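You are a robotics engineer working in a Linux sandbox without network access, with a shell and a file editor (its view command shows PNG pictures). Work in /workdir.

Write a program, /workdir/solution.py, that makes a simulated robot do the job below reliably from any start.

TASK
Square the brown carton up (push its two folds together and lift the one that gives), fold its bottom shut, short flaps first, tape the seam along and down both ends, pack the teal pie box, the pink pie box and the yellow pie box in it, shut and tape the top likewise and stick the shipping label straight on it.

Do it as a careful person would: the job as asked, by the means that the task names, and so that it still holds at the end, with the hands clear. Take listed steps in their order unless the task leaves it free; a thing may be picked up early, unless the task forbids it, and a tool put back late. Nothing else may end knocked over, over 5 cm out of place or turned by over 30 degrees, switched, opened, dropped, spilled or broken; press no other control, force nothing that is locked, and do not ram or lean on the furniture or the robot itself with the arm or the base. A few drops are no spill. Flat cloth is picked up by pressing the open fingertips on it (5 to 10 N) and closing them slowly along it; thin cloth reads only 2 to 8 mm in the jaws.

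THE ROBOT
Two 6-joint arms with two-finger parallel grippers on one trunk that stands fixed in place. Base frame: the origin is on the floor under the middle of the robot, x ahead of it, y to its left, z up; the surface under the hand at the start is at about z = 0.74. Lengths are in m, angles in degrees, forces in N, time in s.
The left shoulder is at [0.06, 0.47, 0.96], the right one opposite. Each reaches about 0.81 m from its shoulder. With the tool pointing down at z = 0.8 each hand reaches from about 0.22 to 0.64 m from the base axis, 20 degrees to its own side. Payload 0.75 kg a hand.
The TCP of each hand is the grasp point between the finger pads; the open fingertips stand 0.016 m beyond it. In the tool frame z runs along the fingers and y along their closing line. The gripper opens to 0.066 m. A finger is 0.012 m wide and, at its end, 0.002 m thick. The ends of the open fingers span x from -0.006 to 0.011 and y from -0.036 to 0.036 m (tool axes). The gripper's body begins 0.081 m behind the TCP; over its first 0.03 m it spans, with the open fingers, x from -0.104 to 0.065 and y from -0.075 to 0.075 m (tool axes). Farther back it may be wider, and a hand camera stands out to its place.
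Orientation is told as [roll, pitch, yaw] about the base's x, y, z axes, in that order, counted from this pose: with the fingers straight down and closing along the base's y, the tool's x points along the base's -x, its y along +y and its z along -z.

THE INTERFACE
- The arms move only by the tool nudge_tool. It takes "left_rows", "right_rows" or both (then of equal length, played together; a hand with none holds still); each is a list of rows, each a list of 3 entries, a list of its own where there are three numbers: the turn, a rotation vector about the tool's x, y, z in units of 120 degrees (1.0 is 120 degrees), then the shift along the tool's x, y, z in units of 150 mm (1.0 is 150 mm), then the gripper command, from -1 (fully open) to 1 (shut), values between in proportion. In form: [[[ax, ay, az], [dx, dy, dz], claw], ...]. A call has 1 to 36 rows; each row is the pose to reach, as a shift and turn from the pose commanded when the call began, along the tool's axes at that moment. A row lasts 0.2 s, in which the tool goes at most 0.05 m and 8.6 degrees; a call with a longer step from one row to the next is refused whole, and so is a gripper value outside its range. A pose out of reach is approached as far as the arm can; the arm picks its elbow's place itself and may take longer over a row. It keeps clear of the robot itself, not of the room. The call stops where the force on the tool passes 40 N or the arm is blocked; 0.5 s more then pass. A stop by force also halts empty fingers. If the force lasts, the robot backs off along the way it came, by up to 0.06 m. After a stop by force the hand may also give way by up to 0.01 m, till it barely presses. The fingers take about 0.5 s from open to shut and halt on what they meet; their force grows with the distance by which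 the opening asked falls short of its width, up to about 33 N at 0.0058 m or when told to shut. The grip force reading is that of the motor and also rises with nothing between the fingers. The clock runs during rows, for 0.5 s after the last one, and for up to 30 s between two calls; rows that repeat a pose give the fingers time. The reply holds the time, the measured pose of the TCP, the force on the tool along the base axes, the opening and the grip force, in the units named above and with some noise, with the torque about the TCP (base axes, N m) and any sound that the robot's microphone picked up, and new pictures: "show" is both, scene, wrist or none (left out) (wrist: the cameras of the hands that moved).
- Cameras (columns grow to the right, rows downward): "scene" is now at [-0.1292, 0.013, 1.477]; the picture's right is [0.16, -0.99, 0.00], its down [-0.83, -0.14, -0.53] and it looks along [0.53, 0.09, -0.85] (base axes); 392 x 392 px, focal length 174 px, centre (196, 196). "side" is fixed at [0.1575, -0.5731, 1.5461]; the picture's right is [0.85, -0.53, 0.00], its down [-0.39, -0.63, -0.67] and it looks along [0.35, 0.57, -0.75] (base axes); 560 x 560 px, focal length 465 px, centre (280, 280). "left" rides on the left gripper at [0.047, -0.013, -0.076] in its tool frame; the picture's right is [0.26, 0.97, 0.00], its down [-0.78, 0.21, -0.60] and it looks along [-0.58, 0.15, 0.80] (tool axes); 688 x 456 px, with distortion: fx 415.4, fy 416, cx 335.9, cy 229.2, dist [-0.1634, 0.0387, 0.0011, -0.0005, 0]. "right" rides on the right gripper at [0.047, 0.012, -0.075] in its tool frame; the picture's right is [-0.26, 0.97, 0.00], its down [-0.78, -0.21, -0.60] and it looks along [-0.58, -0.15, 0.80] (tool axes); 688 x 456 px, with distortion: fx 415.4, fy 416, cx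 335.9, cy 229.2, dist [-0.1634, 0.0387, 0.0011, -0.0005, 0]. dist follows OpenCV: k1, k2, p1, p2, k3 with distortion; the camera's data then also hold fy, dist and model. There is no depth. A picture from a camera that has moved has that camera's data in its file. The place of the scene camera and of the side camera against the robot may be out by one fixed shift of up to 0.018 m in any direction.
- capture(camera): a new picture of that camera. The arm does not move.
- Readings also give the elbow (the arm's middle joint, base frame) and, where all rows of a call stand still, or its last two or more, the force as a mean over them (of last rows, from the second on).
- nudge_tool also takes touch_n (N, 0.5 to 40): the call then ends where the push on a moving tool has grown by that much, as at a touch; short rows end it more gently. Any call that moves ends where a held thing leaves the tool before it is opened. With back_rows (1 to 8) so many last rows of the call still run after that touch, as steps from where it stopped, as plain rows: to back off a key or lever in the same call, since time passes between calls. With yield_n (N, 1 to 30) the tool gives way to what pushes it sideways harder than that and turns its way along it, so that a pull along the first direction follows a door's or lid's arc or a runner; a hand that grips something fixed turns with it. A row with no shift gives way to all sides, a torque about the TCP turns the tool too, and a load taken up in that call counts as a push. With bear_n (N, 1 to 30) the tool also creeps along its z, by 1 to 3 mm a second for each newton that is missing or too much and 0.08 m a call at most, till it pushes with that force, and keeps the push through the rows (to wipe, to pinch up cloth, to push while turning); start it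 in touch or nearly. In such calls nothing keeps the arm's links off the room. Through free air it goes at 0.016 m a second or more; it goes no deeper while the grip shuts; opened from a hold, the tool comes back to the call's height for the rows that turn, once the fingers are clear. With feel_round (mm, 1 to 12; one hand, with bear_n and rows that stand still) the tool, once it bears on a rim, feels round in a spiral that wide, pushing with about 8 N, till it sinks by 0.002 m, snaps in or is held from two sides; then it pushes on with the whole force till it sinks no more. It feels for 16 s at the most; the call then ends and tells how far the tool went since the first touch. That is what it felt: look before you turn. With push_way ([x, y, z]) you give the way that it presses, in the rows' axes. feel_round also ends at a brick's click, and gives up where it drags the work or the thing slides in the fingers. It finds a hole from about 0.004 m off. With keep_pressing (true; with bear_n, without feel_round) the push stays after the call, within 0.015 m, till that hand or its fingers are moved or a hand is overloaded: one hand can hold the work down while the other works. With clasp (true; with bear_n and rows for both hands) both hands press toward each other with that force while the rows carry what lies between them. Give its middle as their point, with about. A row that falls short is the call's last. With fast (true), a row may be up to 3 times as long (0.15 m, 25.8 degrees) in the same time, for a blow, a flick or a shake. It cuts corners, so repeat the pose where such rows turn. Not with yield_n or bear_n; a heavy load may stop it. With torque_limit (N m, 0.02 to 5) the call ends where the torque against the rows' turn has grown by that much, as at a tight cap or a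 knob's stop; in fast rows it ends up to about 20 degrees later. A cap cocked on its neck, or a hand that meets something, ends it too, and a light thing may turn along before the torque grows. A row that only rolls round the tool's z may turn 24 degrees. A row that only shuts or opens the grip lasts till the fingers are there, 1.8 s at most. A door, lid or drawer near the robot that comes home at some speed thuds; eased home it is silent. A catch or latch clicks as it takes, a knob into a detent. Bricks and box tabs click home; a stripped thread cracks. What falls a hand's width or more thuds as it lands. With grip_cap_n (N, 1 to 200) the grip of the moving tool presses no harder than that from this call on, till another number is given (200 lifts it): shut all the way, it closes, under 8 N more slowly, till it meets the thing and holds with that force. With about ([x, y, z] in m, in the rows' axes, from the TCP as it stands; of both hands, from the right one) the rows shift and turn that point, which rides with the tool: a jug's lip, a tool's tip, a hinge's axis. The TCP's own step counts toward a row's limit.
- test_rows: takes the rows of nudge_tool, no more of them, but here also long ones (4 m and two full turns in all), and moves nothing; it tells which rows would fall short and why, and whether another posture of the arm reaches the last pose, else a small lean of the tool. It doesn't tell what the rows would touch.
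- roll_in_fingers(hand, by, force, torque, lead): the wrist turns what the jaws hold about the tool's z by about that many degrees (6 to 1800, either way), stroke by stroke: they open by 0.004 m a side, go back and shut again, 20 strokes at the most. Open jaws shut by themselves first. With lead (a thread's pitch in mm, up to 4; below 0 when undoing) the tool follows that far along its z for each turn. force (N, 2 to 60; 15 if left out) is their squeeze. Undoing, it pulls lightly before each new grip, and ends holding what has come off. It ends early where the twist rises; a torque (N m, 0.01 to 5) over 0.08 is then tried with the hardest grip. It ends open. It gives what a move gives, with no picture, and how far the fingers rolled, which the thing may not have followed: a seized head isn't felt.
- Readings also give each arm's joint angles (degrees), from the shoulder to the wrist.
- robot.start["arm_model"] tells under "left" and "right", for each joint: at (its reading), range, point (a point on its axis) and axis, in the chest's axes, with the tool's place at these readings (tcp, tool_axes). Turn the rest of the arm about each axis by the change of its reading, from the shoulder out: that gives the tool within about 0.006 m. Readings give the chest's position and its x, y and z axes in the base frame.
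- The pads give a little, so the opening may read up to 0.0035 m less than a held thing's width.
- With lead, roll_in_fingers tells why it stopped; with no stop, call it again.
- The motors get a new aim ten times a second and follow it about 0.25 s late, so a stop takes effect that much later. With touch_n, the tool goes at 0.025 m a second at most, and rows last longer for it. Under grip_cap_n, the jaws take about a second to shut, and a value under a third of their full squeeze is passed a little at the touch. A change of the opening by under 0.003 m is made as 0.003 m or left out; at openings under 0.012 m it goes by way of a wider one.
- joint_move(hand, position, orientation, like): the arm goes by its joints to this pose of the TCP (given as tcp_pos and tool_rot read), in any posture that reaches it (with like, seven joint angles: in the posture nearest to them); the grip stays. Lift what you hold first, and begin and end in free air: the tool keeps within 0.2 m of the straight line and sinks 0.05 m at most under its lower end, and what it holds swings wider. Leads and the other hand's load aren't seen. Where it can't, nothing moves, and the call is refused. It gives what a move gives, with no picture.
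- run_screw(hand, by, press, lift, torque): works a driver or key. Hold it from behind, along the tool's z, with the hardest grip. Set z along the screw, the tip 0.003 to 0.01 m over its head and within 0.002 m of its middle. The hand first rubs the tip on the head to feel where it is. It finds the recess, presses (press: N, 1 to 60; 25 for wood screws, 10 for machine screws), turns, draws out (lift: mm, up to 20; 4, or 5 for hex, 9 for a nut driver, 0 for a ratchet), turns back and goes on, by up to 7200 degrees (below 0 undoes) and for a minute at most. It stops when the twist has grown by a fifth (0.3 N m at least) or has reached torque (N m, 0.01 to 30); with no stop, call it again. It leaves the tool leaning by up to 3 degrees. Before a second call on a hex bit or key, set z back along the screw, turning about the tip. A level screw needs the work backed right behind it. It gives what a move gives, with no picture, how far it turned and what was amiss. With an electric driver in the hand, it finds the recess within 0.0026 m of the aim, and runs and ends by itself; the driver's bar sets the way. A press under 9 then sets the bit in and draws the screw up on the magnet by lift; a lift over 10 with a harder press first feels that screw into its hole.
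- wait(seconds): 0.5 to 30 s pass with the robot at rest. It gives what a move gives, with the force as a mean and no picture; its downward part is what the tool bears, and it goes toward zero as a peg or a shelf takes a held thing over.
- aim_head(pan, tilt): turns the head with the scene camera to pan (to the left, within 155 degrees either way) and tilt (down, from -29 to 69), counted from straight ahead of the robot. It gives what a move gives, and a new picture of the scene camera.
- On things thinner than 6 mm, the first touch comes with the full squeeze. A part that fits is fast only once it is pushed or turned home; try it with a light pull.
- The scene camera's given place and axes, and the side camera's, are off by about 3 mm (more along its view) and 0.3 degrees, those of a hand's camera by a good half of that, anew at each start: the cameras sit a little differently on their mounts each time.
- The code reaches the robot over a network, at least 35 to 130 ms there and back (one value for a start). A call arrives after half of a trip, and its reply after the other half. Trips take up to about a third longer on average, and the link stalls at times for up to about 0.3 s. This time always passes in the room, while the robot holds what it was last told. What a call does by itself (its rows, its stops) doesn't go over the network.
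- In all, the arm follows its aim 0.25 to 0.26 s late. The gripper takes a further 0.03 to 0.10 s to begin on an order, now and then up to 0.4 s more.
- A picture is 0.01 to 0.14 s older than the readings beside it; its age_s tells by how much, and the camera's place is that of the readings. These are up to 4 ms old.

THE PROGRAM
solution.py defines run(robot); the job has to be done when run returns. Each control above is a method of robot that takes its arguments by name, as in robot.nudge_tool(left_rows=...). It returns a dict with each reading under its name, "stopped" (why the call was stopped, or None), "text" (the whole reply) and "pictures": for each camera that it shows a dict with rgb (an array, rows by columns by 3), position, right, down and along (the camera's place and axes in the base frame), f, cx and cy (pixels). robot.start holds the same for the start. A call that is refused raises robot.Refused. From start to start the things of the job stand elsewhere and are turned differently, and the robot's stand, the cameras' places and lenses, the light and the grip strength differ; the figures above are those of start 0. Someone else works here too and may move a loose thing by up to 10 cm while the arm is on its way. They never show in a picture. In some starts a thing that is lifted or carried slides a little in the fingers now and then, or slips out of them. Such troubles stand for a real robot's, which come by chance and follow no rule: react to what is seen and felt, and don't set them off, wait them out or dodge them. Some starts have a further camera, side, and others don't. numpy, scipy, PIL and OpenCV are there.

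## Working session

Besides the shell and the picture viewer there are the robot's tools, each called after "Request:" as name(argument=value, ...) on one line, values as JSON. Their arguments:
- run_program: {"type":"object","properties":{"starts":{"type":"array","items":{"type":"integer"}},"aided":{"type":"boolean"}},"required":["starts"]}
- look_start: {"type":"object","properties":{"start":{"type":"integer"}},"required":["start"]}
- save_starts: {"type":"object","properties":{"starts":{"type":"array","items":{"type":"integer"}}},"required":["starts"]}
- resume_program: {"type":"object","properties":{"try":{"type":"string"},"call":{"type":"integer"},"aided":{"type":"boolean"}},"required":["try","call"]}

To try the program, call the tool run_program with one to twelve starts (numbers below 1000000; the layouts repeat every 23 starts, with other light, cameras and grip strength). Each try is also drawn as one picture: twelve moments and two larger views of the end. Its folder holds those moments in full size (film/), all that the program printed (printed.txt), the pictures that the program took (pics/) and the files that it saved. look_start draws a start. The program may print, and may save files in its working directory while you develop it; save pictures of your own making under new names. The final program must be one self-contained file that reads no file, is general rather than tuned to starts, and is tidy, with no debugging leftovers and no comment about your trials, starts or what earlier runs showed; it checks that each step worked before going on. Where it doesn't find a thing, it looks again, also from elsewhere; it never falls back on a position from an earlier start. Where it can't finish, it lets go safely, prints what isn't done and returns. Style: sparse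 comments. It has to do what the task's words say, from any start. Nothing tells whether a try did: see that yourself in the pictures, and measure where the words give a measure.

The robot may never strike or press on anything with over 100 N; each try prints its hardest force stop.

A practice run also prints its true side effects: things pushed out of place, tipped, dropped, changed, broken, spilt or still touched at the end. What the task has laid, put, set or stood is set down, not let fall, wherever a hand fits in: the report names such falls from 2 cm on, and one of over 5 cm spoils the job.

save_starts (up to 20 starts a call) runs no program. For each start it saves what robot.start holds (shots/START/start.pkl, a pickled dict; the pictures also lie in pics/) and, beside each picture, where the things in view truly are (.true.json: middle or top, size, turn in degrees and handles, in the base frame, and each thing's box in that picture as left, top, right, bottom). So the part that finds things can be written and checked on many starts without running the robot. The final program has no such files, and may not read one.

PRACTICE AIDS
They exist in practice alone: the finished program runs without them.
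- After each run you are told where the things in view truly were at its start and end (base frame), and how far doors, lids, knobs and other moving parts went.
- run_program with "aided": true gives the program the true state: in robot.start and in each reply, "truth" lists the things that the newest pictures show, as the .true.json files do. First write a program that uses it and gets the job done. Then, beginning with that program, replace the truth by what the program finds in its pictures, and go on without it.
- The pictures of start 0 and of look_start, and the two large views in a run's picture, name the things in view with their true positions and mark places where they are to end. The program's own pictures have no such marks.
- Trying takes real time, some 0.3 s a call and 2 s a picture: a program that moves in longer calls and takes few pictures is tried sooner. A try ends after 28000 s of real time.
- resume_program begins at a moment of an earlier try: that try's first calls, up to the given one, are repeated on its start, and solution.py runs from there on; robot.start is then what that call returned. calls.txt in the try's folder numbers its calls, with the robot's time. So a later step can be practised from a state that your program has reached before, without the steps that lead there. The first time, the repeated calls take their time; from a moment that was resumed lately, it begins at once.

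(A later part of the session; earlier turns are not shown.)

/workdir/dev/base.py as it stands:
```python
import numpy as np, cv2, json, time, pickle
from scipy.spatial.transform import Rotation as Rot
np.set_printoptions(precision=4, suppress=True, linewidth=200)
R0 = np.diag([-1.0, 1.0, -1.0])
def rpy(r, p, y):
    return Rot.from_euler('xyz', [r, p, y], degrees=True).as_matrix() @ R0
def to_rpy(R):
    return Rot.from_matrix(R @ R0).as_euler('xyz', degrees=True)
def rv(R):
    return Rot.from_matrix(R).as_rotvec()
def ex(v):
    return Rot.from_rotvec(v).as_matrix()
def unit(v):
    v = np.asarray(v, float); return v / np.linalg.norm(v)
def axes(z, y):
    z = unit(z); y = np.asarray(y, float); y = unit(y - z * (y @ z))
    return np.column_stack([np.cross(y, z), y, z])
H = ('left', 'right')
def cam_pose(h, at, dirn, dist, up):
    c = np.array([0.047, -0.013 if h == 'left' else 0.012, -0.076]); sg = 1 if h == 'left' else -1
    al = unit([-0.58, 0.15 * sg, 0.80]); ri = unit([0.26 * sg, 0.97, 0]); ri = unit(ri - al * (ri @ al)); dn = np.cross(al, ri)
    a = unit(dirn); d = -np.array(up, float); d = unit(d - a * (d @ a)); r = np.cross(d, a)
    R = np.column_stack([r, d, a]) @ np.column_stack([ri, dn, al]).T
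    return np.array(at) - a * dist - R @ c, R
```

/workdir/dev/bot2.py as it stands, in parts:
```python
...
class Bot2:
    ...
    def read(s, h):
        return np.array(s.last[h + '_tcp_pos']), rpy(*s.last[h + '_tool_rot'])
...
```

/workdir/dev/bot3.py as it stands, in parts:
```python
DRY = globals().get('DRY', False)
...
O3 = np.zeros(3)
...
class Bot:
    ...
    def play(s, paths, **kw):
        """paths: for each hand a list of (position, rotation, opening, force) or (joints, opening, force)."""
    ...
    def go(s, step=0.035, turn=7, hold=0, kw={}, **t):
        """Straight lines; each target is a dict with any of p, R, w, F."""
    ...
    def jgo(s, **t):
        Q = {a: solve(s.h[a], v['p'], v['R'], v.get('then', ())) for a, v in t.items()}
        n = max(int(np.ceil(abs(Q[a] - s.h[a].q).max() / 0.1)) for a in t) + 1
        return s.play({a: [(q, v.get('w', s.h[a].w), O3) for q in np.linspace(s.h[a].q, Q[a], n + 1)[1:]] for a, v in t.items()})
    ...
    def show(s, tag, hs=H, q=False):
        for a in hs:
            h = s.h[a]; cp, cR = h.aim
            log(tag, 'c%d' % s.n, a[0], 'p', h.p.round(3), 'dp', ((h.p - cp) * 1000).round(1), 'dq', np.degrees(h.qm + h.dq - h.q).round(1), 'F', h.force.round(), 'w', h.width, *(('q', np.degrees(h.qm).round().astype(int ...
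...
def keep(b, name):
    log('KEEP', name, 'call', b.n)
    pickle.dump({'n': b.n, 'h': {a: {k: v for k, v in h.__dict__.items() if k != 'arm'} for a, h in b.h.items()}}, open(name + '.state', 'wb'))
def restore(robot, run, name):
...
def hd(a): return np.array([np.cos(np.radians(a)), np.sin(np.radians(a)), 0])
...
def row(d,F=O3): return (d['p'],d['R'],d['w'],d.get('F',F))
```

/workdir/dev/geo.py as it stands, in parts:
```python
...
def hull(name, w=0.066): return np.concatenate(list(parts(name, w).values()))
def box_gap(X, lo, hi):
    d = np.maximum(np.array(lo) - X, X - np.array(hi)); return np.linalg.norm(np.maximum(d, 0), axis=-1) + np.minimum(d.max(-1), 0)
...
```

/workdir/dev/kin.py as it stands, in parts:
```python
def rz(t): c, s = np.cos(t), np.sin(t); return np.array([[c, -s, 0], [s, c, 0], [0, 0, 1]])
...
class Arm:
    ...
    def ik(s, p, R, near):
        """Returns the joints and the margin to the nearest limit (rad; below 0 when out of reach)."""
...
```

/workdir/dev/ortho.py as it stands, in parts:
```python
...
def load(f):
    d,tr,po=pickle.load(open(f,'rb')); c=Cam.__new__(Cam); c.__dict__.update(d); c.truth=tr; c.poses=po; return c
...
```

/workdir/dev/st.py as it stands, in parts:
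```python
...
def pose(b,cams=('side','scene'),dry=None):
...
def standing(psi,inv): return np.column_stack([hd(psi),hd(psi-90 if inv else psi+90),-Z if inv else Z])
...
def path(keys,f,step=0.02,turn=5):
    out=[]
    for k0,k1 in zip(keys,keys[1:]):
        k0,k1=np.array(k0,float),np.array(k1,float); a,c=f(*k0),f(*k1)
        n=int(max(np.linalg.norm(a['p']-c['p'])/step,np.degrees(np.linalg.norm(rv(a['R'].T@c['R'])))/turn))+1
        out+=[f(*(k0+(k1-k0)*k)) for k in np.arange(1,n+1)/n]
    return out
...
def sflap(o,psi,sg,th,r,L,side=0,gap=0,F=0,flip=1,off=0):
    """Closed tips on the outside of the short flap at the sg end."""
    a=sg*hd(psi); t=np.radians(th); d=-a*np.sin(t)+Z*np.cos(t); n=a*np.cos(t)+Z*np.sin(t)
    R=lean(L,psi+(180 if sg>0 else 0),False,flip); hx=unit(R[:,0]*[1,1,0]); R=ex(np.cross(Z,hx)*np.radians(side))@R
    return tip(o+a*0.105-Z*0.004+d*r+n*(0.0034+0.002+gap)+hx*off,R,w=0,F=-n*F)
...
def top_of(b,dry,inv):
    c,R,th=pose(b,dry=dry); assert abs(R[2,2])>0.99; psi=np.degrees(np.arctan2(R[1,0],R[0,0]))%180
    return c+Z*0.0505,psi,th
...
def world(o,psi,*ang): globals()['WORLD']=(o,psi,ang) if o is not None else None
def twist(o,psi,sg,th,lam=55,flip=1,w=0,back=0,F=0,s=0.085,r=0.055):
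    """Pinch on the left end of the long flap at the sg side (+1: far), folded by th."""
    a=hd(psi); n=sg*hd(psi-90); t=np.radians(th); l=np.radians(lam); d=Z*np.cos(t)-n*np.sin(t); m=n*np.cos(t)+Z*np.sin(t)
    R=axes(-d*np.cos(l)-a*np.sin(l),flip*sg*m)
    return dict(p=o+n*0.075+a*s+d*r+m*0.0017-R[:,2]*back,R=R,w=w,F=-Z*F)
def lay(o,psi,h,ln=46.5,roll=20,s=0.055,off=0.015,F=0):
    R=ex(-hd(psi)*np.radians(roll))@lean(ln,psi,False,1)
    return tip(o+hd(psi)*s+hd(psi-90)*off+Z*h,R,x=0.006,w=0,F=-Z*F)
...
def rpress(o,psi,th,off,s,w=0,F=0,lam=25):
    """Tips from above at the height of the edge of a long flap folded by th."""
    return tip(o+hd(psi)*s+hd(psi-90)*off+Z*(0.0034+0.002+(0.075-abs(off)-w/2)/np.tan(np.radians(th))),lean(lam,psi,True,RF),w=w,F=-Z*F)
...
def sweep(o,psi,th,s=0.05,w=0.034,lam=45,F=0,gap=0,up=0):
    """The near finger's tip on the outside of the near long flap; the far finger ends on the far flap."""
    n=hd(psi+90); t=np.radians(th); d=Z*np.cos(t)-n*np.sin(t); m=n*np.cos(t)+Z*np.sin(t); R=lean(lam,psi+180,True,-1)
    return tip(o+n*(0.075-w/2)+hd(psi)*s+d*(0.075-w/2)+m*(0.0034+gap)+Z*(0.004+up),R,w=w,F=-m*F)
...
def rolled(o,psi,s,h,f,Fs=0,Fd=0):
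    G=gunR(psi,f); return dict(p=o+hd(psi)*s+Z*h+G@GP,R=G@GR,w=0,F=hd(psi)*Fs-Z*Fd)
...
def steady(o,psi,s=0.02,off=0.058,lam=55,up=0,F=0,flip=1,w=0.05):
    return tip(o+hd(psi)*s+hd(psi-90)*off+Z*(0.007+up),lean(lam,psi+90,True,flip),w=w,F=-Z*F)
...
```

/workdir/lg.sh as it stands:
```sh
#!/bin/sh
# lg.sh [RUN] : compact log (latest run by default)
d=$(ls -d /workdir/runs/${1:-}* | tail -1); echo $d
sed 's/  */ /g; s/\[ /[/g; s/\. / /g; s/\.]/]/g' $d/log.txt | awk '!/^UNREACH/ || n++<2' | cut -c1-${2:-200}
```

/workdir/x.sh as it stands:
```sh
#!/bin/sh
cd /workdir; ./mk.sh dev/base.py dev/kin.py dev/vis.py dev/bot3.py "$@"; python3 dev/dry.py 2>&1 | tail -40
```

View /workdir/runs/055_start22/film.png

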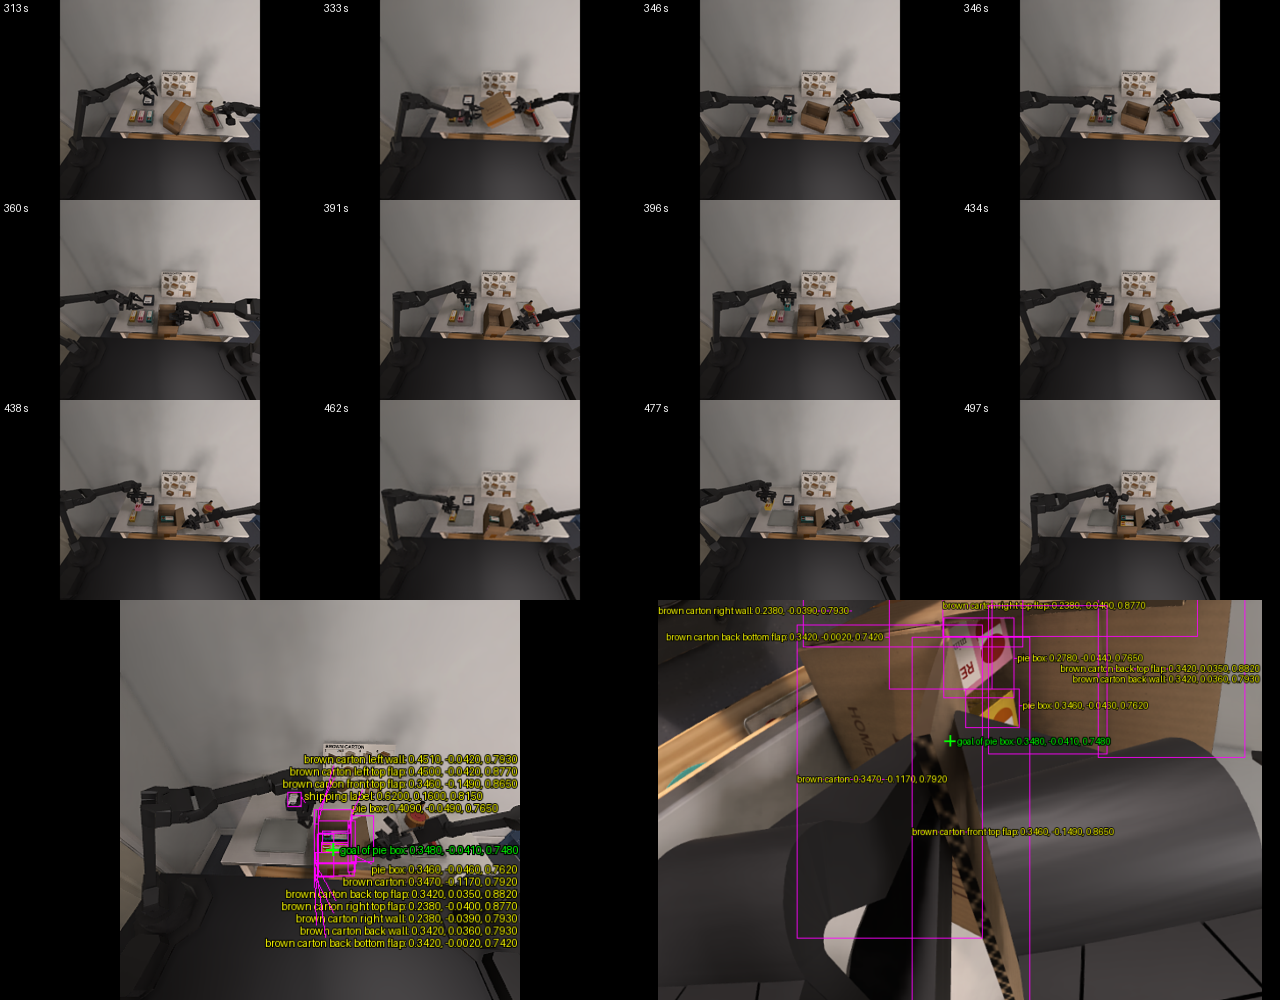

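```bash
cd /workdir; ./lg.sh 055 200 | cut -c1-200 | grep -v "^   pose" | head -60; grep -c . runs/055_start22/log.txt; grep pose runs/055_start22/log.txt | cut -c1-200 | head -9
```

```text
/workdir/runs/055_start22
 pose [0.3897 -0.1135 0.7923] a [0.37 0.93 0 ] c [-0 0 1] th 87.0 res 0.0018 bbf=90 fbf=90 lbf=90 rbf=90
 pies [([0.43, 0.125, 0.762], 0.0, 0), ([0.43, 0.205, 0.762], 0.0, 0), ([0.43, 0.285, 0.762], 0.0, 0)]
 pies [([0.43, 0.125, 0.762], 0.0, 0), ([0.43, 0.205, 0.762], 0.0, 0), ([0.43, 0.285, 0.762], 0.0, 0)]
hold c302 r p [0.431 -0.215 0.898] dp [-0.6 -0.5 1.2] dq [0.1 -0.2 0.1 -0.3 0.2 0.1] F [2 1 4] w 0.0023 q [34 23 89 1 68 -31]
 pose [0.3461 -0.0439 0.7941] a [1 -0 0] c [-0 -0.02 1 ] th 87.0 res 0.0022 bbf=90 fbf=90 lbf=90 rbf=90
both c312 l p [0.382 0.035 0.901] dp [0.4 1.8 -0 ] dq [-0.2 -0.4 0.6 0.1 -0.4 -0.1] F [-0 -2 3] w 0.0023 q [59 35 70 -13 66 61]
both c312 r p [0.267 -0.122 0.897] dp [-0.1 -0.6 0.6] dq [-0.1 -0.1 -0 0.1 0.2 -0.3] F [0 2 4] w 0.0023 q [59 15 102 1 63 61]
-30 c313 l p [0.38 0.034 0.897] dp [-1.1 1.3 -3.5] dq [-0 0 0.6 0.1 -0.3 0.3] F [-2 4 2] w 0.0023
-30 c313 r p [0.267 -0.148 0.891] dp [-0.4 0.1 2.6] dq [-0.1 -0.3 -0.1 0 0.5 -0.6] F [6 4 3] w 0.0026
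 pose [0.3446 -0.0454 0.7923] a [1 0 -0] c [0 -0 1] th 87.0 res 0.0021 bbf=90 fbf=90 ftf=-27 lbf=90
-60 c315 l p [0.382 0.036 0.897] dp [0.2 2.9 -3.4] dq [-0.2 0 0.6 0.1 -0.2 -0.1] F [-2 5 4] w 0.0023
-60 c315 r p [0.267 -0.168 0.871] dp [0.1 -0.1 3 ] dq [-0.1 -0.6 -0.1 -0.7 -0 0.6] F [-0 -2 7] w 0.0026
 pose [0.3455 -0.0434 0.7923] a [1 0 0] c [-0 0 1] th 87.0 res 0.0015 bbf=90 fbf=90 ftf=-58 lbf=90
-97 c317 l p [0.382 0.037 0.897] dp [1.1 3.8 -3.5] dq [-0.4 0 0.6 0.1 -0.2 -0.3] F [-2 4 5] w 0.0023
-97 c317 r p [0.267 -0.174 0.836] dp [-0.4 -1 1.4] dq [-0.1 0 0.2 -0.1 0.5 -0.3] F [-3 -1 6] w 0.0023
 pose [0.3459 -0.0424 0.7923] a [1 -0.01 -0 ] c [0 -0 1] th 87.0 res 0.0017 bbf=90 fbf=90 ftf=-96 rbf=90
-52 c319 l p [0.382 0.037 0.897] dp [0.9 3.8 -3.5] dq [-0.3 0 0.6 0 -0 -0.3] F [-3 3 4] w 0.0023
-52 c319 r p [0.267 -0.163 0.877] dp [-0.1 1 1.9] dq [0.2 -0.3 -0 0.2 -0 0.3] F [2 1 -1] w 0.0023
 pose [0.3456 -0.042 0.7923] a [1 -0.01 0 ] c [-0 -0 1] th 87.0 res 0.0017 bbf=90 fbf=90 ftf=-52 lbf=90
KEEP splay call 323
grip c330 l p [0.43 0.126 0.78 ] dp [-0.5 0.9 -1.9] dq [-0 0.1 0.3 -0 -0.4 -0 ] F [0 -0 3] w 0.047 q [45 41 84 -6 49 47]
5.9
up c332 l p [0.431 0.125 0.951] dp [-0.1 -0.4 -0.5] dq [0 -0.2 0.4 0.1 -0.5 0.3] F [0 -0 -5] w 0.047
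 pies [([0.431, 0.121, 0.934], 0.0, 1), ([0.43, 0.205, 0.762], 0.0, 0), ([0.43, 0.285, 0.762], 0.0, 0)]
 pose [0.3458 -0.0408 0.7945] a [1 -0.01 0.01] c [-0.01 -0.02 1 ] th 87.0 res 0.0019 bbf=90 fbf=90 ftf=-52 rbf=90
in c346 l p [0.391 -0.046 0.811] dp [1 2.3 -1.8] dq [-0.4 0.1 -0.1 0.8 0.3 -0.2] F [8 -16 -5] w 0.047 q [61 53 55 -13 57 -25]
 pies [([0.397, -0.046, 0.787], -90.0, 17), ([0.43, 0.205, 0.762], 0.0, 0), ([0.43, 0.285, 0.762], 0.0, 0)]
down c348 l p [0.393 -0.048 0.796] dp [3.2 -0.2 3.4] dq [-0.4 -0.1 -0.4 0.4 0.1 -0.2] F [1 -2 6] w 0.047
 pies [([0.4, -0.048, 0.773], -90.0, 18), ([0.43, 0.205, 0.762], 0.0, 0), ([0.43, 0.285, 0.762], 0.0, 0)]
 pies [([0.4, -0.048, 0.766], -89.0, 1), ([0.43, 0.205, 0.762], 0.0, 0), ([0.43, 0.285, 0.762], 0.0, 0)]
 pose [0.3466 -0.042 0.7939] a [1 -0.01 0 ] c [-0 -0.02 1 ] th 87.0 res 0.0021 bbf=90 fbf=90 ftf=-52 rbf=90
grip c365 l p [0.433 0.204 0.783] dp [1.8 -1.1 1.1] dq [-0 0.1 -0.4 0.1 0.1 0.3] F [3 -2 1] w 0.0467 q [38 33 99 -6 41 41]
7.2
up c367 l p [0.432 0.203 0.951] dp [1.2 -1.7 -1.3] dq [0.1 0.3 -0.1 0 -0.4 0.4] F [-0 -0 -6] w 0.0467
 pies [([0.396, -0.096, 0.781], -89.0, 14), ([0.43, 0.2, 0.93], 0.0, 0), ([0.43, 0.285, 0.762], 0.0, 0)]
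 pose [0.3481 -0.0416 0.7938] a [1 -0.01 0.01] c [-0.01 0 1 ] th 87.0 res 0.0013 bbf=90 fbf=90 ftf=-54 rbf=90
in c377 l p [0.304 -0.049 0.813] dp [-0.3 -0.7 0.1] dq [0 -0 0 0 -0.1 0.2] F [2 -3 2] w 0.0467 q [59 59 43 19 80 -35]
 pies [([0.402, -0.048, 0.768], -89.0, 1), ([0.298, -0.045, 0.793], -91.0, 18), ([0.43, 0.285, 0.762], 0.0, 0)]
down c379 l p [0.304 -0.049 0.792] dp [-0.5 -0.4 -0.2] dq [0 -0.1 0.2 0.1 -0.2 0 ] F [1 -2 3] w 0.0467
 pies [([0.402, -0.048, 0.768], -89.0, 1), ([0.298, -0.045, 0.772], -91.0, 18), ([0.43, 0.285, 0.762], 0.0, 0)]
 pies [([0.402, -0.048, 0.768], -89.0, 1), ([0.296, -0.045, 0.766], -89.0, 1), ([0.43, 0.285, 0.762], 0.0, 0)]
 pose [0.3479 -0.0416 0.7941] a [1 -0.01 0.02] c [-0.02 -0 1 ] th 87.0 res 0.0017 bbf=90 fbf=90 ftf=-54 rbf=90
grip c396 l p [0.432 0.286 0.782] dp [0.9 1.2 0.2] dq [-0.2 -0 0 -0.2 -0.1 -0.3] F [7 -5 0] w 0.0467 q [28 27 111 -5 35 31]
7.1
up c398 l p [0.431 0.286 0.953] dp [0.3 0.6 1.4] dq [-0.2 -0.2 -0 0.2 0.1 -0.2] F [1 -1 -6] w 0.0467
 pies [([0.391, -0.095, 0.78], -89.0, 13), ([0.285, -0.094, 0.78], -88.0, 13), ([0.43, 0.282, 0.933], 0.0, 0)]
 pose [0.3448 -0.0404 0.7932] a [1 -0.02 -0 ] c [0 -0.01 1 ] th 87.0 res 0.0017 bbf=90 fbf=90 ftf=-54 rbf=90
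in c414 l p [0.343 -0.047 0.799] dp [-1.8 0.7 -3.4] dq [0.1 0 0.6 0.1 -0.5 -0.2] F [-0 -0 -6] w 0.0467 q [60 55 51 4 66 -34]
 pies [([0.398, -0.047, 0.766], -90.0, 1), ([0.292, -0.043, 0.766], -89.0, 1), ([0.343, -0.044, 0.774], -91.0, 1)]
down c416 l p [0.345 -0.049 0.789] dp [0.7 -1.6 6.5] dq [0.1 -0.6 -0.1 -0.3 0.2 0.2] F [0 -2 11] w 0.0467
 pies [([0.4, -0.048, 0.765], -90.0, 0), ([0.291, -0.044, 0.765], -89.0, 0), ([0.346, -0.046, 0.764], -91.0, 1)]
 pies [([0.409, -0.049, 0.765], -90.0, 0), ([0.278, -0.044, 0.765], -87.0, 0), ([0.346, -0.046, 0.762], -91.0, 0)]
 pose [0.3445 -0.0406 0.7927] a [1 -0.01 0 ] c [-0 -0 1] th 87.0 res 0.0017 bbf=90 fbf=90 ftf=-54 rbf=90
KEEP packed call 422
54
   pose [ 0.3897 -0.1135  0.7923] a [0.37 0.93 0.  ] c [-0.  0.  1.] th 87.0 res 0.0018 bbf=90 fbf=90 lbf=90 rbf=90
   pose [ 0.3461 -0.0439  0.7941] a [ 1. -0.  0.] c [-0.   -0.02  1.  ] th 87.0 res 0.0022 bbf=90 fbf=90 lbf=90 rbf=90
   pose [ 0.3446 -0.0454  0.7923] a [ 1.  0. -0.] c [ 0. -0.  1.] th 87.0 res 0.0021 bbf=90 fbf=90 ftf=-27 lbf=90
   pose [ 0.3455 -0.0434  0.7923] a [1. 0. 0.] c [-0.  0.  1.] th 87.0 res 0.0015 bbf=90 fbf=90 ftf=-58 lbf=90
   pose [ 0.3459 -0.0424  0.7923] a [ 1.   -0.01 -0.  ] c [ 0. -0.  1.] th 87.0 res 0.0017 bbf=90 fbf=90 ftf=-96 rbf=90
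   pose [ 0.3456 -0.042   0.7923] a [ 1.   -0.01  0.  ] c [-0. -0.  1.] th 87.0 res 0.0017 bbf=90 fbf=90 ftf=-52 lbf=90
   pose [ 0.3458 -0.0408  0.7945] a [ 1.   -0.01  0.01] c [-0.01 -0.02  1.  ] th 87.0 res 0.0019 bbf=90 fbf=90 ftf=-52 rbf=90
   pose [ 0.3466 -0.042   0.7939] a [ 1.   -0.01  0.  ] c [-0.   -0.02  1.  ] th 87.0 res 0.0021 bbf=90 fbf=90 ftf=-52 rbf=90
   pose [ 0.3481 -0.0416  0.7938] a [ 1.   -0.01  0.01] c [-0.01  0.    1.  ] th 87.0 res 0.0013 bbf=90 fbf=90 ftf=-54 rbf=90
```

```bash
cd /workdir; cat dev/e25.py dev/e28.py; echo; cat dev/e29.py dev/e35.py dev/e37.py; echo; cat dev/e23.py
```

```text
def run(robot):
    b = restore(robot,34,'set')
    o,psi,th=top_of(b,(np.array([0.3885,-0.1275,0.8665]),standing(147,True),87),True); world(o,psi,66,57,0,0)
    T=lambda t,**k: twist(o,psi,1,t,flip=FL,**k); d=T(0,w=0.03,back=0.06)
    b.jmove('left',d['p']+Z*0.02,d['R'],then=[T(t) for t in range(0,80,10)]); b.go(left=d); b.go(left=T(0,w=0.03)); b.go(left=T(0),hold=2); b.show('pinch',['left'],q=True)
    b.go(right=dict(by=Z*0.03)); b.go(right=lay(o,psi,0.11)); b.go(right=lay(o,psi,0.05)); b.show('over',['right'],q=True)
    world(o,psi,(60,95),(57,95),0,0); b.go(right=lay(o,psi,-0.005,F=10),step=0.008,hold=1); b.show('lay'); pose(b,('side','scene'))
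    world(o,psi,95,95,(0,40),0); b.play({'left':[row(T(t,F=2)) for t in range(5,41,5)]}); b.show('45',q=True); pose(b,('side','scene'))
    world(o,psi,88,88,40,0); b.go(right=lay(o,psi,0.02,off=0.005)); b.go(right=lay(o,psi,0.11,off=0.0)); pose(b)
    world(o,psi,88,88,(40,75),0); b.play({'left':[row(T(t,F=4)) for t in range(45,76,5)]}); b.show('75',q=True); pose(b)
    world(o,psi,88,88,(75,38),0); b.play({'left':[row(T(t)) for t in range(70,37,-8)]}); b.go(left=T(38,w=0.025),hold=1); world(o,psi,88,88,38,0); b.go(left=T(38,w=0.025,back=0.05)); pose(b); keep(b,'A')
FL=-1
def run(robot):
    b = restore(robot,35,'A')
    o,psi,th=top_of(b,(np.array([0.3876,-0.1294,0.8664]),standing(147,True),88),True); world(o,psi,82,88,34,0)
    T=lambda t,**k: twist(o,psi,1,t,flip=-1,s=0.09,**k); N=lambda t,**k: sweep(o,psi,t,**k); Q=lambda *a,**k: rpress(o,psi,*a,**k)
    b.go(left=T(34,w=0.025,back=0.04)); b.go(left=T(34,w=0.025)); b.go(left=T(34),hold=2)
    world(o,psi,88,88,(34,75),0); b.play({'left':[row(T(t,F=4)) for t in range(40,76,5)]}); world(o,psi,88,88,75,0)
    d=Q(75,0.022,-0.04); b.go(right=dict(d,p=d['p']+Z*0.09)); b.go(right=dict(d,p=d['p']+Z*0.01)); b.go(right=Q(75,0.022,-0.04,F=4),step=0.005)
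    b.go(left=dict(T(75,w=0.008),F=O3),hold=1); b.go(left=T(75,w=0.008,back=0.06),step=0.015); world(o,psi,90,90,90,0); b.go(right=Q(90,0.022,-0.04,F=12),step=0.004,hold=1); b.show('far90',['right'])
    o,psi,th=top_of(b,(o-Z*0.0505,standing(147,True),88),True)
    b.go(left=dict(by=Z*0.09+hd(psi)*0.03)); b.go(left=N(0,gap=0.012,up=0.05)); b.go(left=N(0,gap=0.012)); b.go(left=N(0),step=0.006)
    world(o,psi,90,90,90,(0,90)); b.play({'left':[row(N(t,F=np.interp(t,[0,20,90],[1,4,7]))) for t in range(6,91,6)]}); b.show('near',q=True); pose(b); world(o,psi,90,90,90,90)
    b.go(left=N(90,F=14),hold=1); b.go(right=dict(F=O3,by=Z*0.02)); b.go(right=dict(by=Z*0.1+hd(psi+130)*0.08)); b.show('alone',['left']); pose(b); keep(b,'B'); world(None,0)
    g=(0.6415,-0.52,0.773); yaw=0; T=lambda **k: gun_grip(g,yaw,LL,RO,**k)
    d=T(back=0.07); b.jmove('right',d['p']+Z*0.1,d['R'],near=[-0.7,0.4,-2.3]); g,yaw=gun_truth(b,('side','scene','right')); b.go(right=T(back=0.07)); b.go(right=T(),step=0.015,hold=1); b.settle('right'); b.show('at',['right'],q=True)
    b.go(right=dict(w=0),hold=4); b.show('grip',['right']); b.R.load=4.5; b.go(right=dict(by=Z*0.2),step=0.015,hold=3); b.show('lift',['right'],q=True); keep(b,'G'); gun_truth(b,('side','right'))
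LL=25; RO=-12

def run(robot):
    b = restore(robot,38,'B'); o,psi=np.array([0.3849,-0.1273,0.9168]),147.7
    g=(0.6415,-0.52,0.773); yaw=0; T=lambda **k: gun_grip(g,yaw,LL,RO,**k)
    b.go(right=dict(w=0.066)); d=T(back=0.07); b.jmove('right',d['p']+[0.12,0,0.16],d['R'],near=[-0.7,0.4,-2.3]); g,yaw=gun_seen(b); b.go(right=T(back=0.07)); b.go(right=T(),step=0.015,hold=1); b.settle('right'); b.show('at',['right'],q=True)
    b.go(right=dict(w=0),hold=4); b.show('grip',['right']); b.R.load=4.5; b.go(right=dict(by=Z*0.22),step=0.015,hold=3); b.show('lift',['right'],q=True); GR,GP=rpy(0,-60,0)@rz(np.pi),np.array([-0.2,0.033,-0.002]); b.cap('side','l1'); b.truth('tape')
    def K(s,h,f,F=O3): G=gunR(psi,f); return dict(p=o+hd(psi)*s+Z*h+G@GP,R=G@GR,w=0,F=F)
    d=K(-0.16,-0.02,-10); b.R.load_at=GR.T@([-0.12,0.04,0]-GP); b.jgo(right=d); b.settle('right'); b.show('pre',['right'],q=True); b.cap('side','l2'); b.truth('tape'); b.cap('scene','l3'); b.truth('tape'); b.cap('left','l4'); b.truth('tape'); keep(b,'G')
LL=25; RO=-12
GR,GP=rpy(0,-33.9,0)@rz(np.pi),np.array([-0.193,0.0345,-0.0035])
def run(robot):
    global GR,GP
    b = restore(robot,40,'G'); o,psi=np.array([0.3845,-0.1277,0.9168]),147.7; K=lambda *a: rolled(o,psi,*a); GR,GP=inhand(b,'0'); b.R.load_at=GR.T@([-0.13,0.045,0]-GP); b.R.at=GR.T@-GP; P=-15
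    def see(t): roller(b,o,psi,t); inhand(b,t); log('grip',b.R.grip,heard(b)); b.cap('scene')
    b.go(right=K(-0.15,-0.03,P)); b.go(right=K(-0.135,-0.06,P)); b.settle('right'); b.go(right=K(-0.1204,-0.06,P),step=0.005)
    for F in (2,4):
        b.go(right=K(-0.1204,-0.06,P,F,0),hold=2); log(heard(b)); see('wall%d'%F)
    Ft=roll(b,o,psi,-0.19,-0.135,lambda t:P,lambda t:4,1,step=0.015); see('up'); keep(b,'U')
    b.go(right=K(-0.1204,0.025,P,1,-Ft),step=0.006); log(heard(b)); see('over')
    b.go(right=K(-0.095,0.02,P,Ft,0),step=0.006); log(heard(b)); see('in')
    Ft=roll(b,o,psi,-0.095,-0.05,lambda t:P,lambda t:2,Ft); see('top'); roll(b,o,psi,-0.05,0,lambda t:np.interp(t,[-0.05,0],[P,10]),lambda t:3,Ft); see('top2'); keep(b,'T')
GR,GP=rpy(0,-32.5,0)@rz(np.pi),np.array([-0.195,0.033,-0.003])
def run(robot):
    b = restore(robot,47,'T'); o,psi=np.array([0.3845,-0.1277,0.9168]),147.7; K=lambda *a: rolled(o,psi,*a)
    def see(t): log('H',heard(b)); roller(b,o,psi,t); b.cap('side')
    b.go(left=dict(F=O3)); b.go(left=dict(by=Z*0.025)); b.go(left=steady(o,psi,up=0.03)); b.go(left=steady(o,psi)); b.go(left=steady(o,psi,F=11),hold=1)
    Ft=roll(b,o,psi,0,0.097,lambda t:10,lambda t:5.5,1.5); see('end'); keep(b,'E')
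    b.go(right=K(0.1,0.0154,50,1,3),turn=4); see('lean')
    b.go(right=K(0.127,0.012,56,1,1),step=0.006,turn=2); see('over')
    b.go(right=K(0.127,-0.008,60,0,0),step=0.006,turn=2); see('down')
    b.go(right=K(0.1204,-0.01,60,-3,0),step=0.006,hold=1); see('wall')
    Ft=roll(b,o,psi,0.14,0.185,lambda t:60,lambda t:3,1,step=0.02); see('low'); keep(b,'F')
    for s,h,f in ((0.135,-0.055,55),(0.135,-0.07,40),(0.135,-0.085,30),(0.16,-0.085,30),(0.18,-0.06,30),(0.18,-0.02,30),(0.18,0.02,30),(0.16,0.07,20)):
        b.go(right=K(s,h,f),step=0.01,turn=3); log(s,h,f,heard(b))
    b.go(left=dict(F=O3)); b.go(left=dict(by=Z*0.03)); b.go(left=dict(by=Z*0.08+hd(psi-60)*0.12)); inhand(b,'x'); keep(b,'C')
    g=np.array([0.6415,-0.52,0.773]); G=np.eye(3); T=lambda up: dict(p=g+GP+Z*up,R=rx(np.radians(-12))@GR)
    b.go(right=K(0,0.12,10)); b.jgo(right=dict(T(0.15),then=[T(u) for u in (0.1,0.07,0.05,0.03,0)])); b.show('over',['right'],q=True); inhand(b,'y'); b.go(right=T(0.02),step=0.02); b.R.load=0; b.go(right=T(0),step=0.005,hold=1); b.show('down',['right']); inhand(b,'z')
    b.go(right=dict(w=0.045),hold=2); b.go(right=dict(by=-b.R.R[:,2]*0.08)); b.go(right=dict(by=Z*0.08)); gun_truth(b,('side',)); b.cap('scene'); keep(b,'D')

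def run(robot):
    b = restore(robot,32,'inv')
    o,psi,th=top_of(b,(np.array([0.405,-0.127,0.8665]),standing(90,True),81),True)
    o=o-hd(psi)*0.075*np.cos(np.radians(th)); p0=b.R.p.copy(); a=hd(psi)
    f=lambda t,gap=0,F=0,off=-0.06,r=None: sflap(o+(b.R.p-p0)*[1,1,0],psi,1,t,r or np.interp(t,[0,50,100,135],[0.066,0.066,0.045,0.035]),np.interp(t,[0,60,130],[35,28,16]),24,gap,F,-1,off)
    d=f(0,0.05,0,0.055,0.01); b.jmove('left',d['p']+Z*0.1,d['R'],then=[f(t) for t in range(0,150,20)])
    b.go(left=d); b.go(left=f(0,-0.004,0.5,0.055,0.01),step=0.008,hold=1); b.show('sq'); pose(b,('side',)); b.go(left=f(0,0.02,0,0.055,0.01)); pose(b,('side',))
    b.go(left=f(0,0.02)); t0=0; keep(b,'sq')
    for top in (10,20,35,50,70,90,115,135):
        b.play({'left':[row(f(t,0,2)) for t in np.linspace(t0,top,5)],'right':[(b.R.q,0,a*2)]}); b.show(str(top)); c,R,th=pose(b,('side',),dry=(0,0,90)); t0=top
        assert abs(th-90)<20
        if top>=90:
            t0=0.35*top; b.play({'left':[row(f(t,0,0)) for t in np.arange(top,t0-1,-8.0)],'right':[(b.R.q,0,O3)]}); pose(b,('side',))
    keep(b,'short')
```

```bash
cd /workdir; cat > dev/e42.py <<'E'
def run(robot):
    b=restore(robot,55,'packed'); X,Y=0.345,-0.045; ZT=0.8428
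    g=lambda x,y,psi,th,**k: twist(np.array([x,y,ZT]),psi,1,th,0,-1,s=-0.078,r=0.054,**k)
    b.go(left=dict(by=[0,0.08,0.02])); b.play({'right':[row(g(X,Y,0,t,F=3)) for t in np.linspace(-52,8,10)]}); pose(b,('side',))
    b.play({'right':[row(d) for d in path([(X,Y,0,0),(0.36,-0.1,0,0)],lambda *k:g(*k,F=1),0.012)]}); pose(b,('side',)); b.play({'right':[row(d) for d in path([(0.36,-0.1,0,0),(0.385,-0.127,-32,0)],lambda *k:g(*k,F=1),0.012,3)]}); pose(b,('side',))
    b.go(right=g(0.385,-0.127,-32,-10)); b.go(right=dict(w=0.04),hold=1); b.go(right=dict(by=Z*0.07))
    o,psi,th=top_of(b,(np.array([0.385,-0.127,0.7923]),standing(148,False),88),False); keep(b,'set2')
    S={'left':1,'right':-1}; FLP={'left':-1,'right':1}
    f=lambda h,t,gap=0,F=0: sflap(o,psi,S[h],t,np.interp(t,[0,50,100,135],[0.066,0.066,0.045,0.035]),np.interp(t,[0,60,130],[35,28,20]),np.interp(t,[60,120],[0,12]),gap,F,FLP[h],0)
    world(o,psi,0,0,0,-10); d={h:f(h,0,0.025) for h in H}; b.jgo(**{h:dict(d[h],p=d[h]['p']+Z*0.05) for h in H}); b.go(**d); b.show('at',q=True); t0=0
    for top in (20,45,70,100,130):
        world(o,psi,(t0,top),(t0,top),0,-10); b.play({h:[row(f(h,t,0,3)) for t in np.linspace(t0,top,6)] for h in H}); b.show(str(top)); pose(b,('side',)); t0=top
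    world(o,psi,66,66,0,-10); b.play({h:[row(f(h,t)) for t in np.arange(t0,50,-8.0)] for h in H}); b.go(left=dict(by=Z*0.08),right=dict(by=Z*0.08))
    o,psi,th=top_of(b,(np.array([0.385,-0.127,0.7923]),standing(148,False),88),False); keep(b,'shorts')
    T=lambda t,**k: twist(o,psi,1,t,flip=-1,s=0.09,**k); N=lambda t,**k: sweep(o,psi,t,**k); Q=lambda *a,**k: rpress(o,psi,*a,**k); d=T(0,w=0.03,back=0.06)
    b.jgo(left=dict(d,p=d['p']+Z*0.03,then=[T(t) for t in range(0,80,10)])); b.go(left=d); b.go(left=T(0,w=0.03)); b.go(left=T(0),hold=2); b.show('pinch',['left'],q=True)
    b.jgo(right=lay(o,psi,0.13)); b.go(right=lay(o,psi,0.05)); b.show('over',['right'],q=True)
    world(o,psi,(60,95),(57,95),0,-10); b.go(right=lay(o,psi,-0.005,F=10),step=0.008,hold=1); b.show('lay'); pose(b,('side',))
    world(o,psi,95,95,(0,40),-10); b.play({'left':[row(T(t,F=2)) for t in range(5,41,5)]}); b.show('40'); pose(b,('side',))
    world(o,psi,88,88,40,-10); b.go(right=lay(o,psi,0.02,off=0.005)); b.go(right=lay(o,psi,0.11,off=0.0))
    world(o,psi,88,88,(40,75),-10); b.play({'left':[row(T(t,F=4)) for t in range(45,76,5)]}); pose(b,('side',)); world(o,psi,88,88,75,-10)
    d=Q(75,0.022,-0.04); b.go(right=dict(d,p=d['p']+Z*0.09)); b.go(right=dict(d,p=d['p']+Z*0.01)); b.go(right=Q(75,0.022,-0.04,F=4),step=0.005)
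    b.go(left=dict(T(75,w=0.008),F=O3),hold=1); b.go(left=T(75,w=0.008,back=0.06),step=0.015); world(o,psi,90,90,90,-10); b.go(right=Q(90,0.022,-0.04,F=12),step=0.004,hold=1); b.show('far90',['right'])
    o,psi,th=top_of(b,(o-Z*0.0505,standing(148,False),88),False)
    b.go(left=dict(by=Z*0.09+hd(psi)*0.03)); b.go(left=N(-10,gap=0.012,up=0.05)); b.go(left=N(-10,gap=0.012)); b.go(left=N(-10),step=0.006)
    world(o,psi,90,90,90,(-10,90)); b.play({'left':[row(N(t,F=np.interp(t,[0,20,90],[1,4,7]))) for t in range(-6,91,6)]}); b.show('near',q=True); pose(b); world(o,psi,90,90,90,90)
    b.go(left=N(90,F=14),hold=1); b.go(right=dict(F=O3,by=Z*0.02)); b.go(right=dict(by=Z*0.1+hd(psi+130)*0.08)); b.show('alone',['left']); pose(b); keep(b,'B2')
E
./x.sh dev/st.py dev/e42.py | cut -c1-150
```

```text
UNREACH right [ 0.5081 -0.2039  0.9687] [35.  0. 58.] -0.05892660924251891
run c429 world(o,psi,0,0,0,-10); d={h:f | rstraight -0 rlim 26
run c430 world(o,psi,0,0,0,-10); d={h:f | rstraight 275
run c436 world(o,psi,66,66,0,-10); b.pl | l:fing/flapL 2 r:fing/flapR 2
run c438 b.jgo(left=dict(d,p=d['p']+Z*0 | lsing 28
run c441 b.jgo(left=dict(d,p=d['p']+Z*0 | l:fing/flapF 5
run c444 world(o,psi,(60,95),(57,95),0, | r:rail/flapR -1 r:hous/flapF 5
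run c445 world(o,psi,95,95,(0,40),-10); | l:fing/flapF 5
run c446 world(o,psi,88,88,40,-10); b.g | r:fing/flapF -1 r:rail/flapR -1 r:rail/flapF 4 r:wrist/flapF 6
run c447 world(o,psi,88,88,40,-10); b.g | r:rail/flapF 5
run c448 world(o,psi,88,88,(40,75),-10) | lbody -5 l:fing/flapF 5 l:fing/wallL 6 l:fing/flapL 5
run c452 b.go(left=dict(T(75,w=0.008),F | lbody -4 l:fing/wallL 3 l:fing/flapL 1
run c453 b.go(left=dict(T(75,w=0.008),F | lbody -26
run c455 b.go(left=dict(by=Z*0.09+hd(ps | lbody -10
run c458 b.go(left=dict(by=Z*0.09+hd(ps | l:fing/flapN 1
run c459 world(o,psi,90,90,90,(-10,90)) | l:fing/flapN 1
```

```bash
cd /workdir; cat > dev/plan4.py <<'E'
import os,sys; os.chdir('/tmp/dry'); DRY=True
exec(''.join(open('/workdir/dev/%s.py'%f).read() for f in('base','kin','vis','bot3','st','geo')))
am=pickle.load(open('/workdir/shots/22/start.pkl','rb'))['arm_model']; AR={h:Arm(am[h]) for h in H}
def ev(h,P,nears):
    best=None; arm=AR[h]; G=hull(h,0.02)[::3]
    for near in nears:
        q=np.r_[0,0,0,near]; lim=sing=st=body=9
        for d in P:
            q,m=arm.ik(d['p'],d['R'],q); lim=min(lim,(q-arm.rng[:,0]).min(),(arm.rng[:,1]-q).min()); sing=min(sing,abs(q[4])); st=min(st,0.606-np.linalg.norm(d['p']-d['R'][:,2]*0.2-arm.sh))
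            body=min(body,box_gap(d['p']+G@d['R'].T,*ENV['body']).min())
        r=(min(lim,sing),np.degrees(lim),np.degrees(sing),st*1e3,body*1e3)
        if best is None or r>best: best=r
    return '%4.0f%4.0f%4.0f%4.0f'%best[1:]
NE=[(a,c,d) for a in(-1.5,0,1.5) for c in(1,) for d in(-2,0,2)]
if __name__=='__main__':
  print('lim sing reach body: twist75 | twist60 | sweep | steady | tape33 | tape60')
  for zt in (0.8428,):
    for x,y,psi in ((.385,-.127,148),(.41,-.12,148),(.43,-.11,148),(.40,-.12,135),(.42,-.12,135),(.40,-.12,120),(.42,-.13,120)):
        o=np.array([x,y,zt]); out=[]
        for top in (75,60): out.append(ev('left',[twist(o,psi,1,t,flip=-1,s=0.09) for t in np.linspace(0,top,6)]+[twist(o,psi,1,top,flip=-1,s=0.09,back=0.04)],NE))
        out.append(ev('left',[sweep(o,psi,t) for t in np.linspace(-10,90,6)],NE)); out.append(ev('left',[steady(o,psi)],NE))
        for pitch,gp in ((33,(-0.195,0.033,-0.003)),(60,(-0.208,0.033,0.01))):
            GR,GP=rpy(0,-pitch,0)@rz(np.pi),np.array(gp)
            out.append(ev('right',path([(-.14,-.06,-15),(-.12,.025,-15),(-.05,.015,-15),(0,.015,10),(.1,.015,10),(.1,.015,50),(.127,-.008,60),(.12,-.055,60),(.17,0,50),(.16,.07,20)],lambda *k:rolled(o,psi,*k),0.05,12),[(a,1,d) for a in(-1.5,0,1.5,3) for d in(-2,0,2)]))
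        print(zt,x,y,psi,' |'.join(out))
E
python3 dev/plan4.py
```

```text
lim sing reach body: twist75 | twist60 | sweep | steady | tape33 | tape60
0.8428 0.385 -0.127 148    9  30  60  -7 |  17  30  77  -4 |  21  37  36  16 |   9  73  25 208 |  40  13 125  25 |  32  55  45  51
0.8428 0.41 -0.12 148   10  27  63   1 |  17  27  80   6 |  21  35  37  30 |   3  78  11 233 |  39  13 101  25 |  32  56  22  51
0.8428 0.43 -0.11 148   11  25  70   7 |  18  25  86  21 |  22  33  41  48 |  -3  84   2 253 |  38  14  81  25 |  19  57   2  51
0.8428 0.4 -0.12 135   19  12 118   6 |  25  12 131  23 |  31  21  79  46 |  -8  95 -34 237 |  27  14  90  25 |   7  57   0  51
0.8428 0.42 -0.12 135   18  10 113   9 |  25  10 126  43 |  30  21  74  64 |  -8  96 -50 257 |  27  15  91  25 |  10  58   2  51
0.8428 0.4 -0.12 120   24   7 164  13 |  31   5 169  47 |  -5  12 113  69 |  -8 107 -96 253 |   1  12  -1  25 |  -5  54 -88  51
0.8428 0.42 -0.13 120   23   5 148  15 |  29   2 148  60 |  -9  15  97  82 |  -8 107-117 273 |  10  12   8  25 |  -5  55 -80  51
```

```bash
cd /workdir; sed -i 's/0\.385,-0\.127/0.405,-0.122/g; s/np.interp(t,\[0,60,130\],\[35,28,20\]),np.interp(t,\[60,120\],\[0,12\])/np.interp(t,[0,60,130],[28,25,18]),np.interp(t,[60,120],[20,10] if h=="right" else [0,10])/; s/for t in range(45,76,5)/for t in range(45,71,5)/; s/T(75,/T(70,/g; s/Q(75,/Q(70,/g; s/twist(o,psi,1,t,flip=-1,s=0.09/twist(o,psi,1,t,lam=50,flip=-1,s=0.09/; s/back=0.06),step=0.015)/back=0.04),step=0.015)/; s/b.go(left=dict(by=Z\*0.09+hd(psi)\*0.03))/b.go(left=dict(by=Z*0.09+hd(psi)*0.01))/; s/(40,75)/(40,70)/; s/88,88,75/88,88,70/' dev/e42.py; ./x.sh dev/st.py dev/e42.py | cut -c1-150
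```

```text
run c436 world(o,psi,66,66,0,-10); b.pl | l:fing/flapL 2 r:fing/flapR 2
run c442 b.jgo(left=dict(d,p=d['p']+Z*0 | l:fing/flapF 4
run c445 world(o,psi,(60,95),(57,95),0, | r:rail/flapR -1 r:hous/flapF 5
run c446 world(o,psi,95,95,(0,40),-10); | l:fing/flapF 4
run c447 world(o,psi,88,88,40,-10); b.g | r:fing/flapF -1 r:rail/flapR -1 r:rail/flapF 4 r:wrist/flapF 6
run c448 world(o,psi,88,88,40,-10); b.g | r:rail/flapF 5
run c449 world(o,psi,88,88,(40,70),-10) | l:fing/flapF 4
run c453 b.go(left=dict(T(70,w=0.008),F | l:fing/flapF 6
run c454 b.go(left=dict(T(70,w=0.008),F | lbody 0
run c459 b.go(left=dict(by=Z*0.09+hd(ps | l:fing/flapN 1
run c460 world(o,psi,90,90,90,(-10,90)) | l:fing/flapN 1
```

Request:
resume_program(try="055_start22", call=422, aided=true)

```text
start 22: the program ran to its end; ended at 579 s after 63 calls; force stops 2, the hardest at 42 N; side effects: none; picture: runs/056_start22/film.png
truly, at the start (base frame, m): brown carton middle [0.465, -0.065, 0.742], turned -90.0 degrees; pie box middle [0.43, 0.125, 0.762], turned 0.0 degrees; brown carton inside top [0.42, -0.065, 0.818], turned -90.0 degrees; pie box middle [0.43, 0.205, 0.762], turned 0.0 degrees; pie box middle [0.43, 0.285, 0.762], turned 0.0 degrees; shipping label middle [0.62, 0.16, 0.815], turned -90.0 degrees; order tray middle [0.43, 0.205, 0.745], turned -90.0 degrees; brown carton left bottom flap middle [0.38, -0.035, 0.748], turned to 0.0 degrees (shut 90.0, open 0.0); brown carton front bottom flap middle [0.376, -0.065, 0.742], turned to 0.0 degrees (shut 90.0, open 0.0); brown carton back bottom flap middle [0.376, -0.215, 0.751], turned to 0.0 degrees (shut 90.0, open 0.0); brown carton left wall middle [0.465, -0.035, 0.748], turned to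 2.0 degrees (shut 90.0, open 0.0); brown carton right bottom flap middle [0.38, -0.245, 0.744], turned to -0.0 degrees (shut 90.0, open 0.0); brown carton back wall middle [0.465, -0.215, 0.751], turned to 178.0 degrees (shut 90.0, open 0.0); brown carton right wall middle [0.465, -0.245, 0.744], turned to 2.0 degrees (shut 90.0, open 0.0); label feeder middle [0.646, 0.16, 0.777], turned -90.0 degrees; brown carton left top flap middle [0.55, -0.035, 0.748], turned to 0.0 degrees (shut 90.0, open 0.0)
truly, at the end (base frame, m): brown carton middle [0.33, -0.124, 0.792], turned 116.0 degrees; pie box middle [0.424, -0.153, 0.765], turned -156.0 degrees; pie box middle [0.362, -0.023, 0.765], turned -152.0 degrees; pie box middle [0.392, -0.085, 0.762], turned -154.0 degrees; shipping label middle [0.62, 0.16, 0.815], turned -90.0 degrees; brown carton left top flap middle [0.427, -0.15, 0.843], turned to 84.1 degrees (shut 90.0, open 0.0); brown carton right top flap middle [0.369, -0.025, 0.84], turned to 88.6 degrees (shut 90.0, open 0.0); brown carton right wall middle [0.351, 0.009, 0.792], turned to 87.4 degrees (shut 90.0, open 0.0); brown carton back top flap middle [0.441, -0.063, 0.87], turned to 45.5 degrees (shut 90.0, open 0.0); brown carton front top flap middle [0.322, -0.128, 0.88], turned to -13.8 degrees (shut 90.0, open 0.0); order tray middle [0.43, 0.205, 0.745], turned -90.0 degrees; brown carton left wall middle [0.445, -0.183, 0.792], turned to 87.4 degrees (shut 90.0, open 0.0); brown carton right bottom flap middle [0.369, -0.025, 0.746], turned to 89.7 degrees (shut 90.0, open 0.0); brown carton back wall middle [0.466, -0.051, 0.793], turned to 92.6 degrees (shut 90.0, open 0.0); brown carton left bottom flap middle [0.427, -0.15, 0.746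], turned to 89.7 degrees (shut 90.0, open 0.0); brown carton back bottom flap middle [0.431, -0.068, 0.742], turned to 89.9 degrees (shut 90.0, open 0.0)
truly, parts that move: brown carton left bottom flap turns from 90 (shut) to 0 (open) degrees: 0 at the start, 0 to 89.9 on the way, 89.7 at the end; brown carton front bottom flap turns from 90 (shut) to 0 (open) degrees: 0 at the start, 0 to 90.2 on the way, 89.9 at the end; brown carton back bottom flap turns from 90 (shut) to 0 (open) degrees: 0 at the start, 0 to 90.2 on the way, 89.9 at the end; brown carton left wall turns from 90 (shut) to 0 (open) degrees: 2 at the start, 2 to 87.4 on the way, 87.4 at the end; brown carton right bottom flap turns from 90 (shut) to 0 (open) degrees: -0 at the start, -0 to 89.9 on the way, 89.7 at the end; brown carton back wall turns from 90 (shut) to 0 (open) degrees: 178 at the start, 92.6 to 178 on the way, 92.6 at the end; brown carton right wall turns from 90 (shut) to 0 (open) degrees: 2 at the start, 2 to 87.4 on the way, 87.4 at the end; brown carton left top flap turns from 90 (shut) to 0 (open) degrees: 0 at the start, 0 to 131.2 on the way, 84.1 at the end
```

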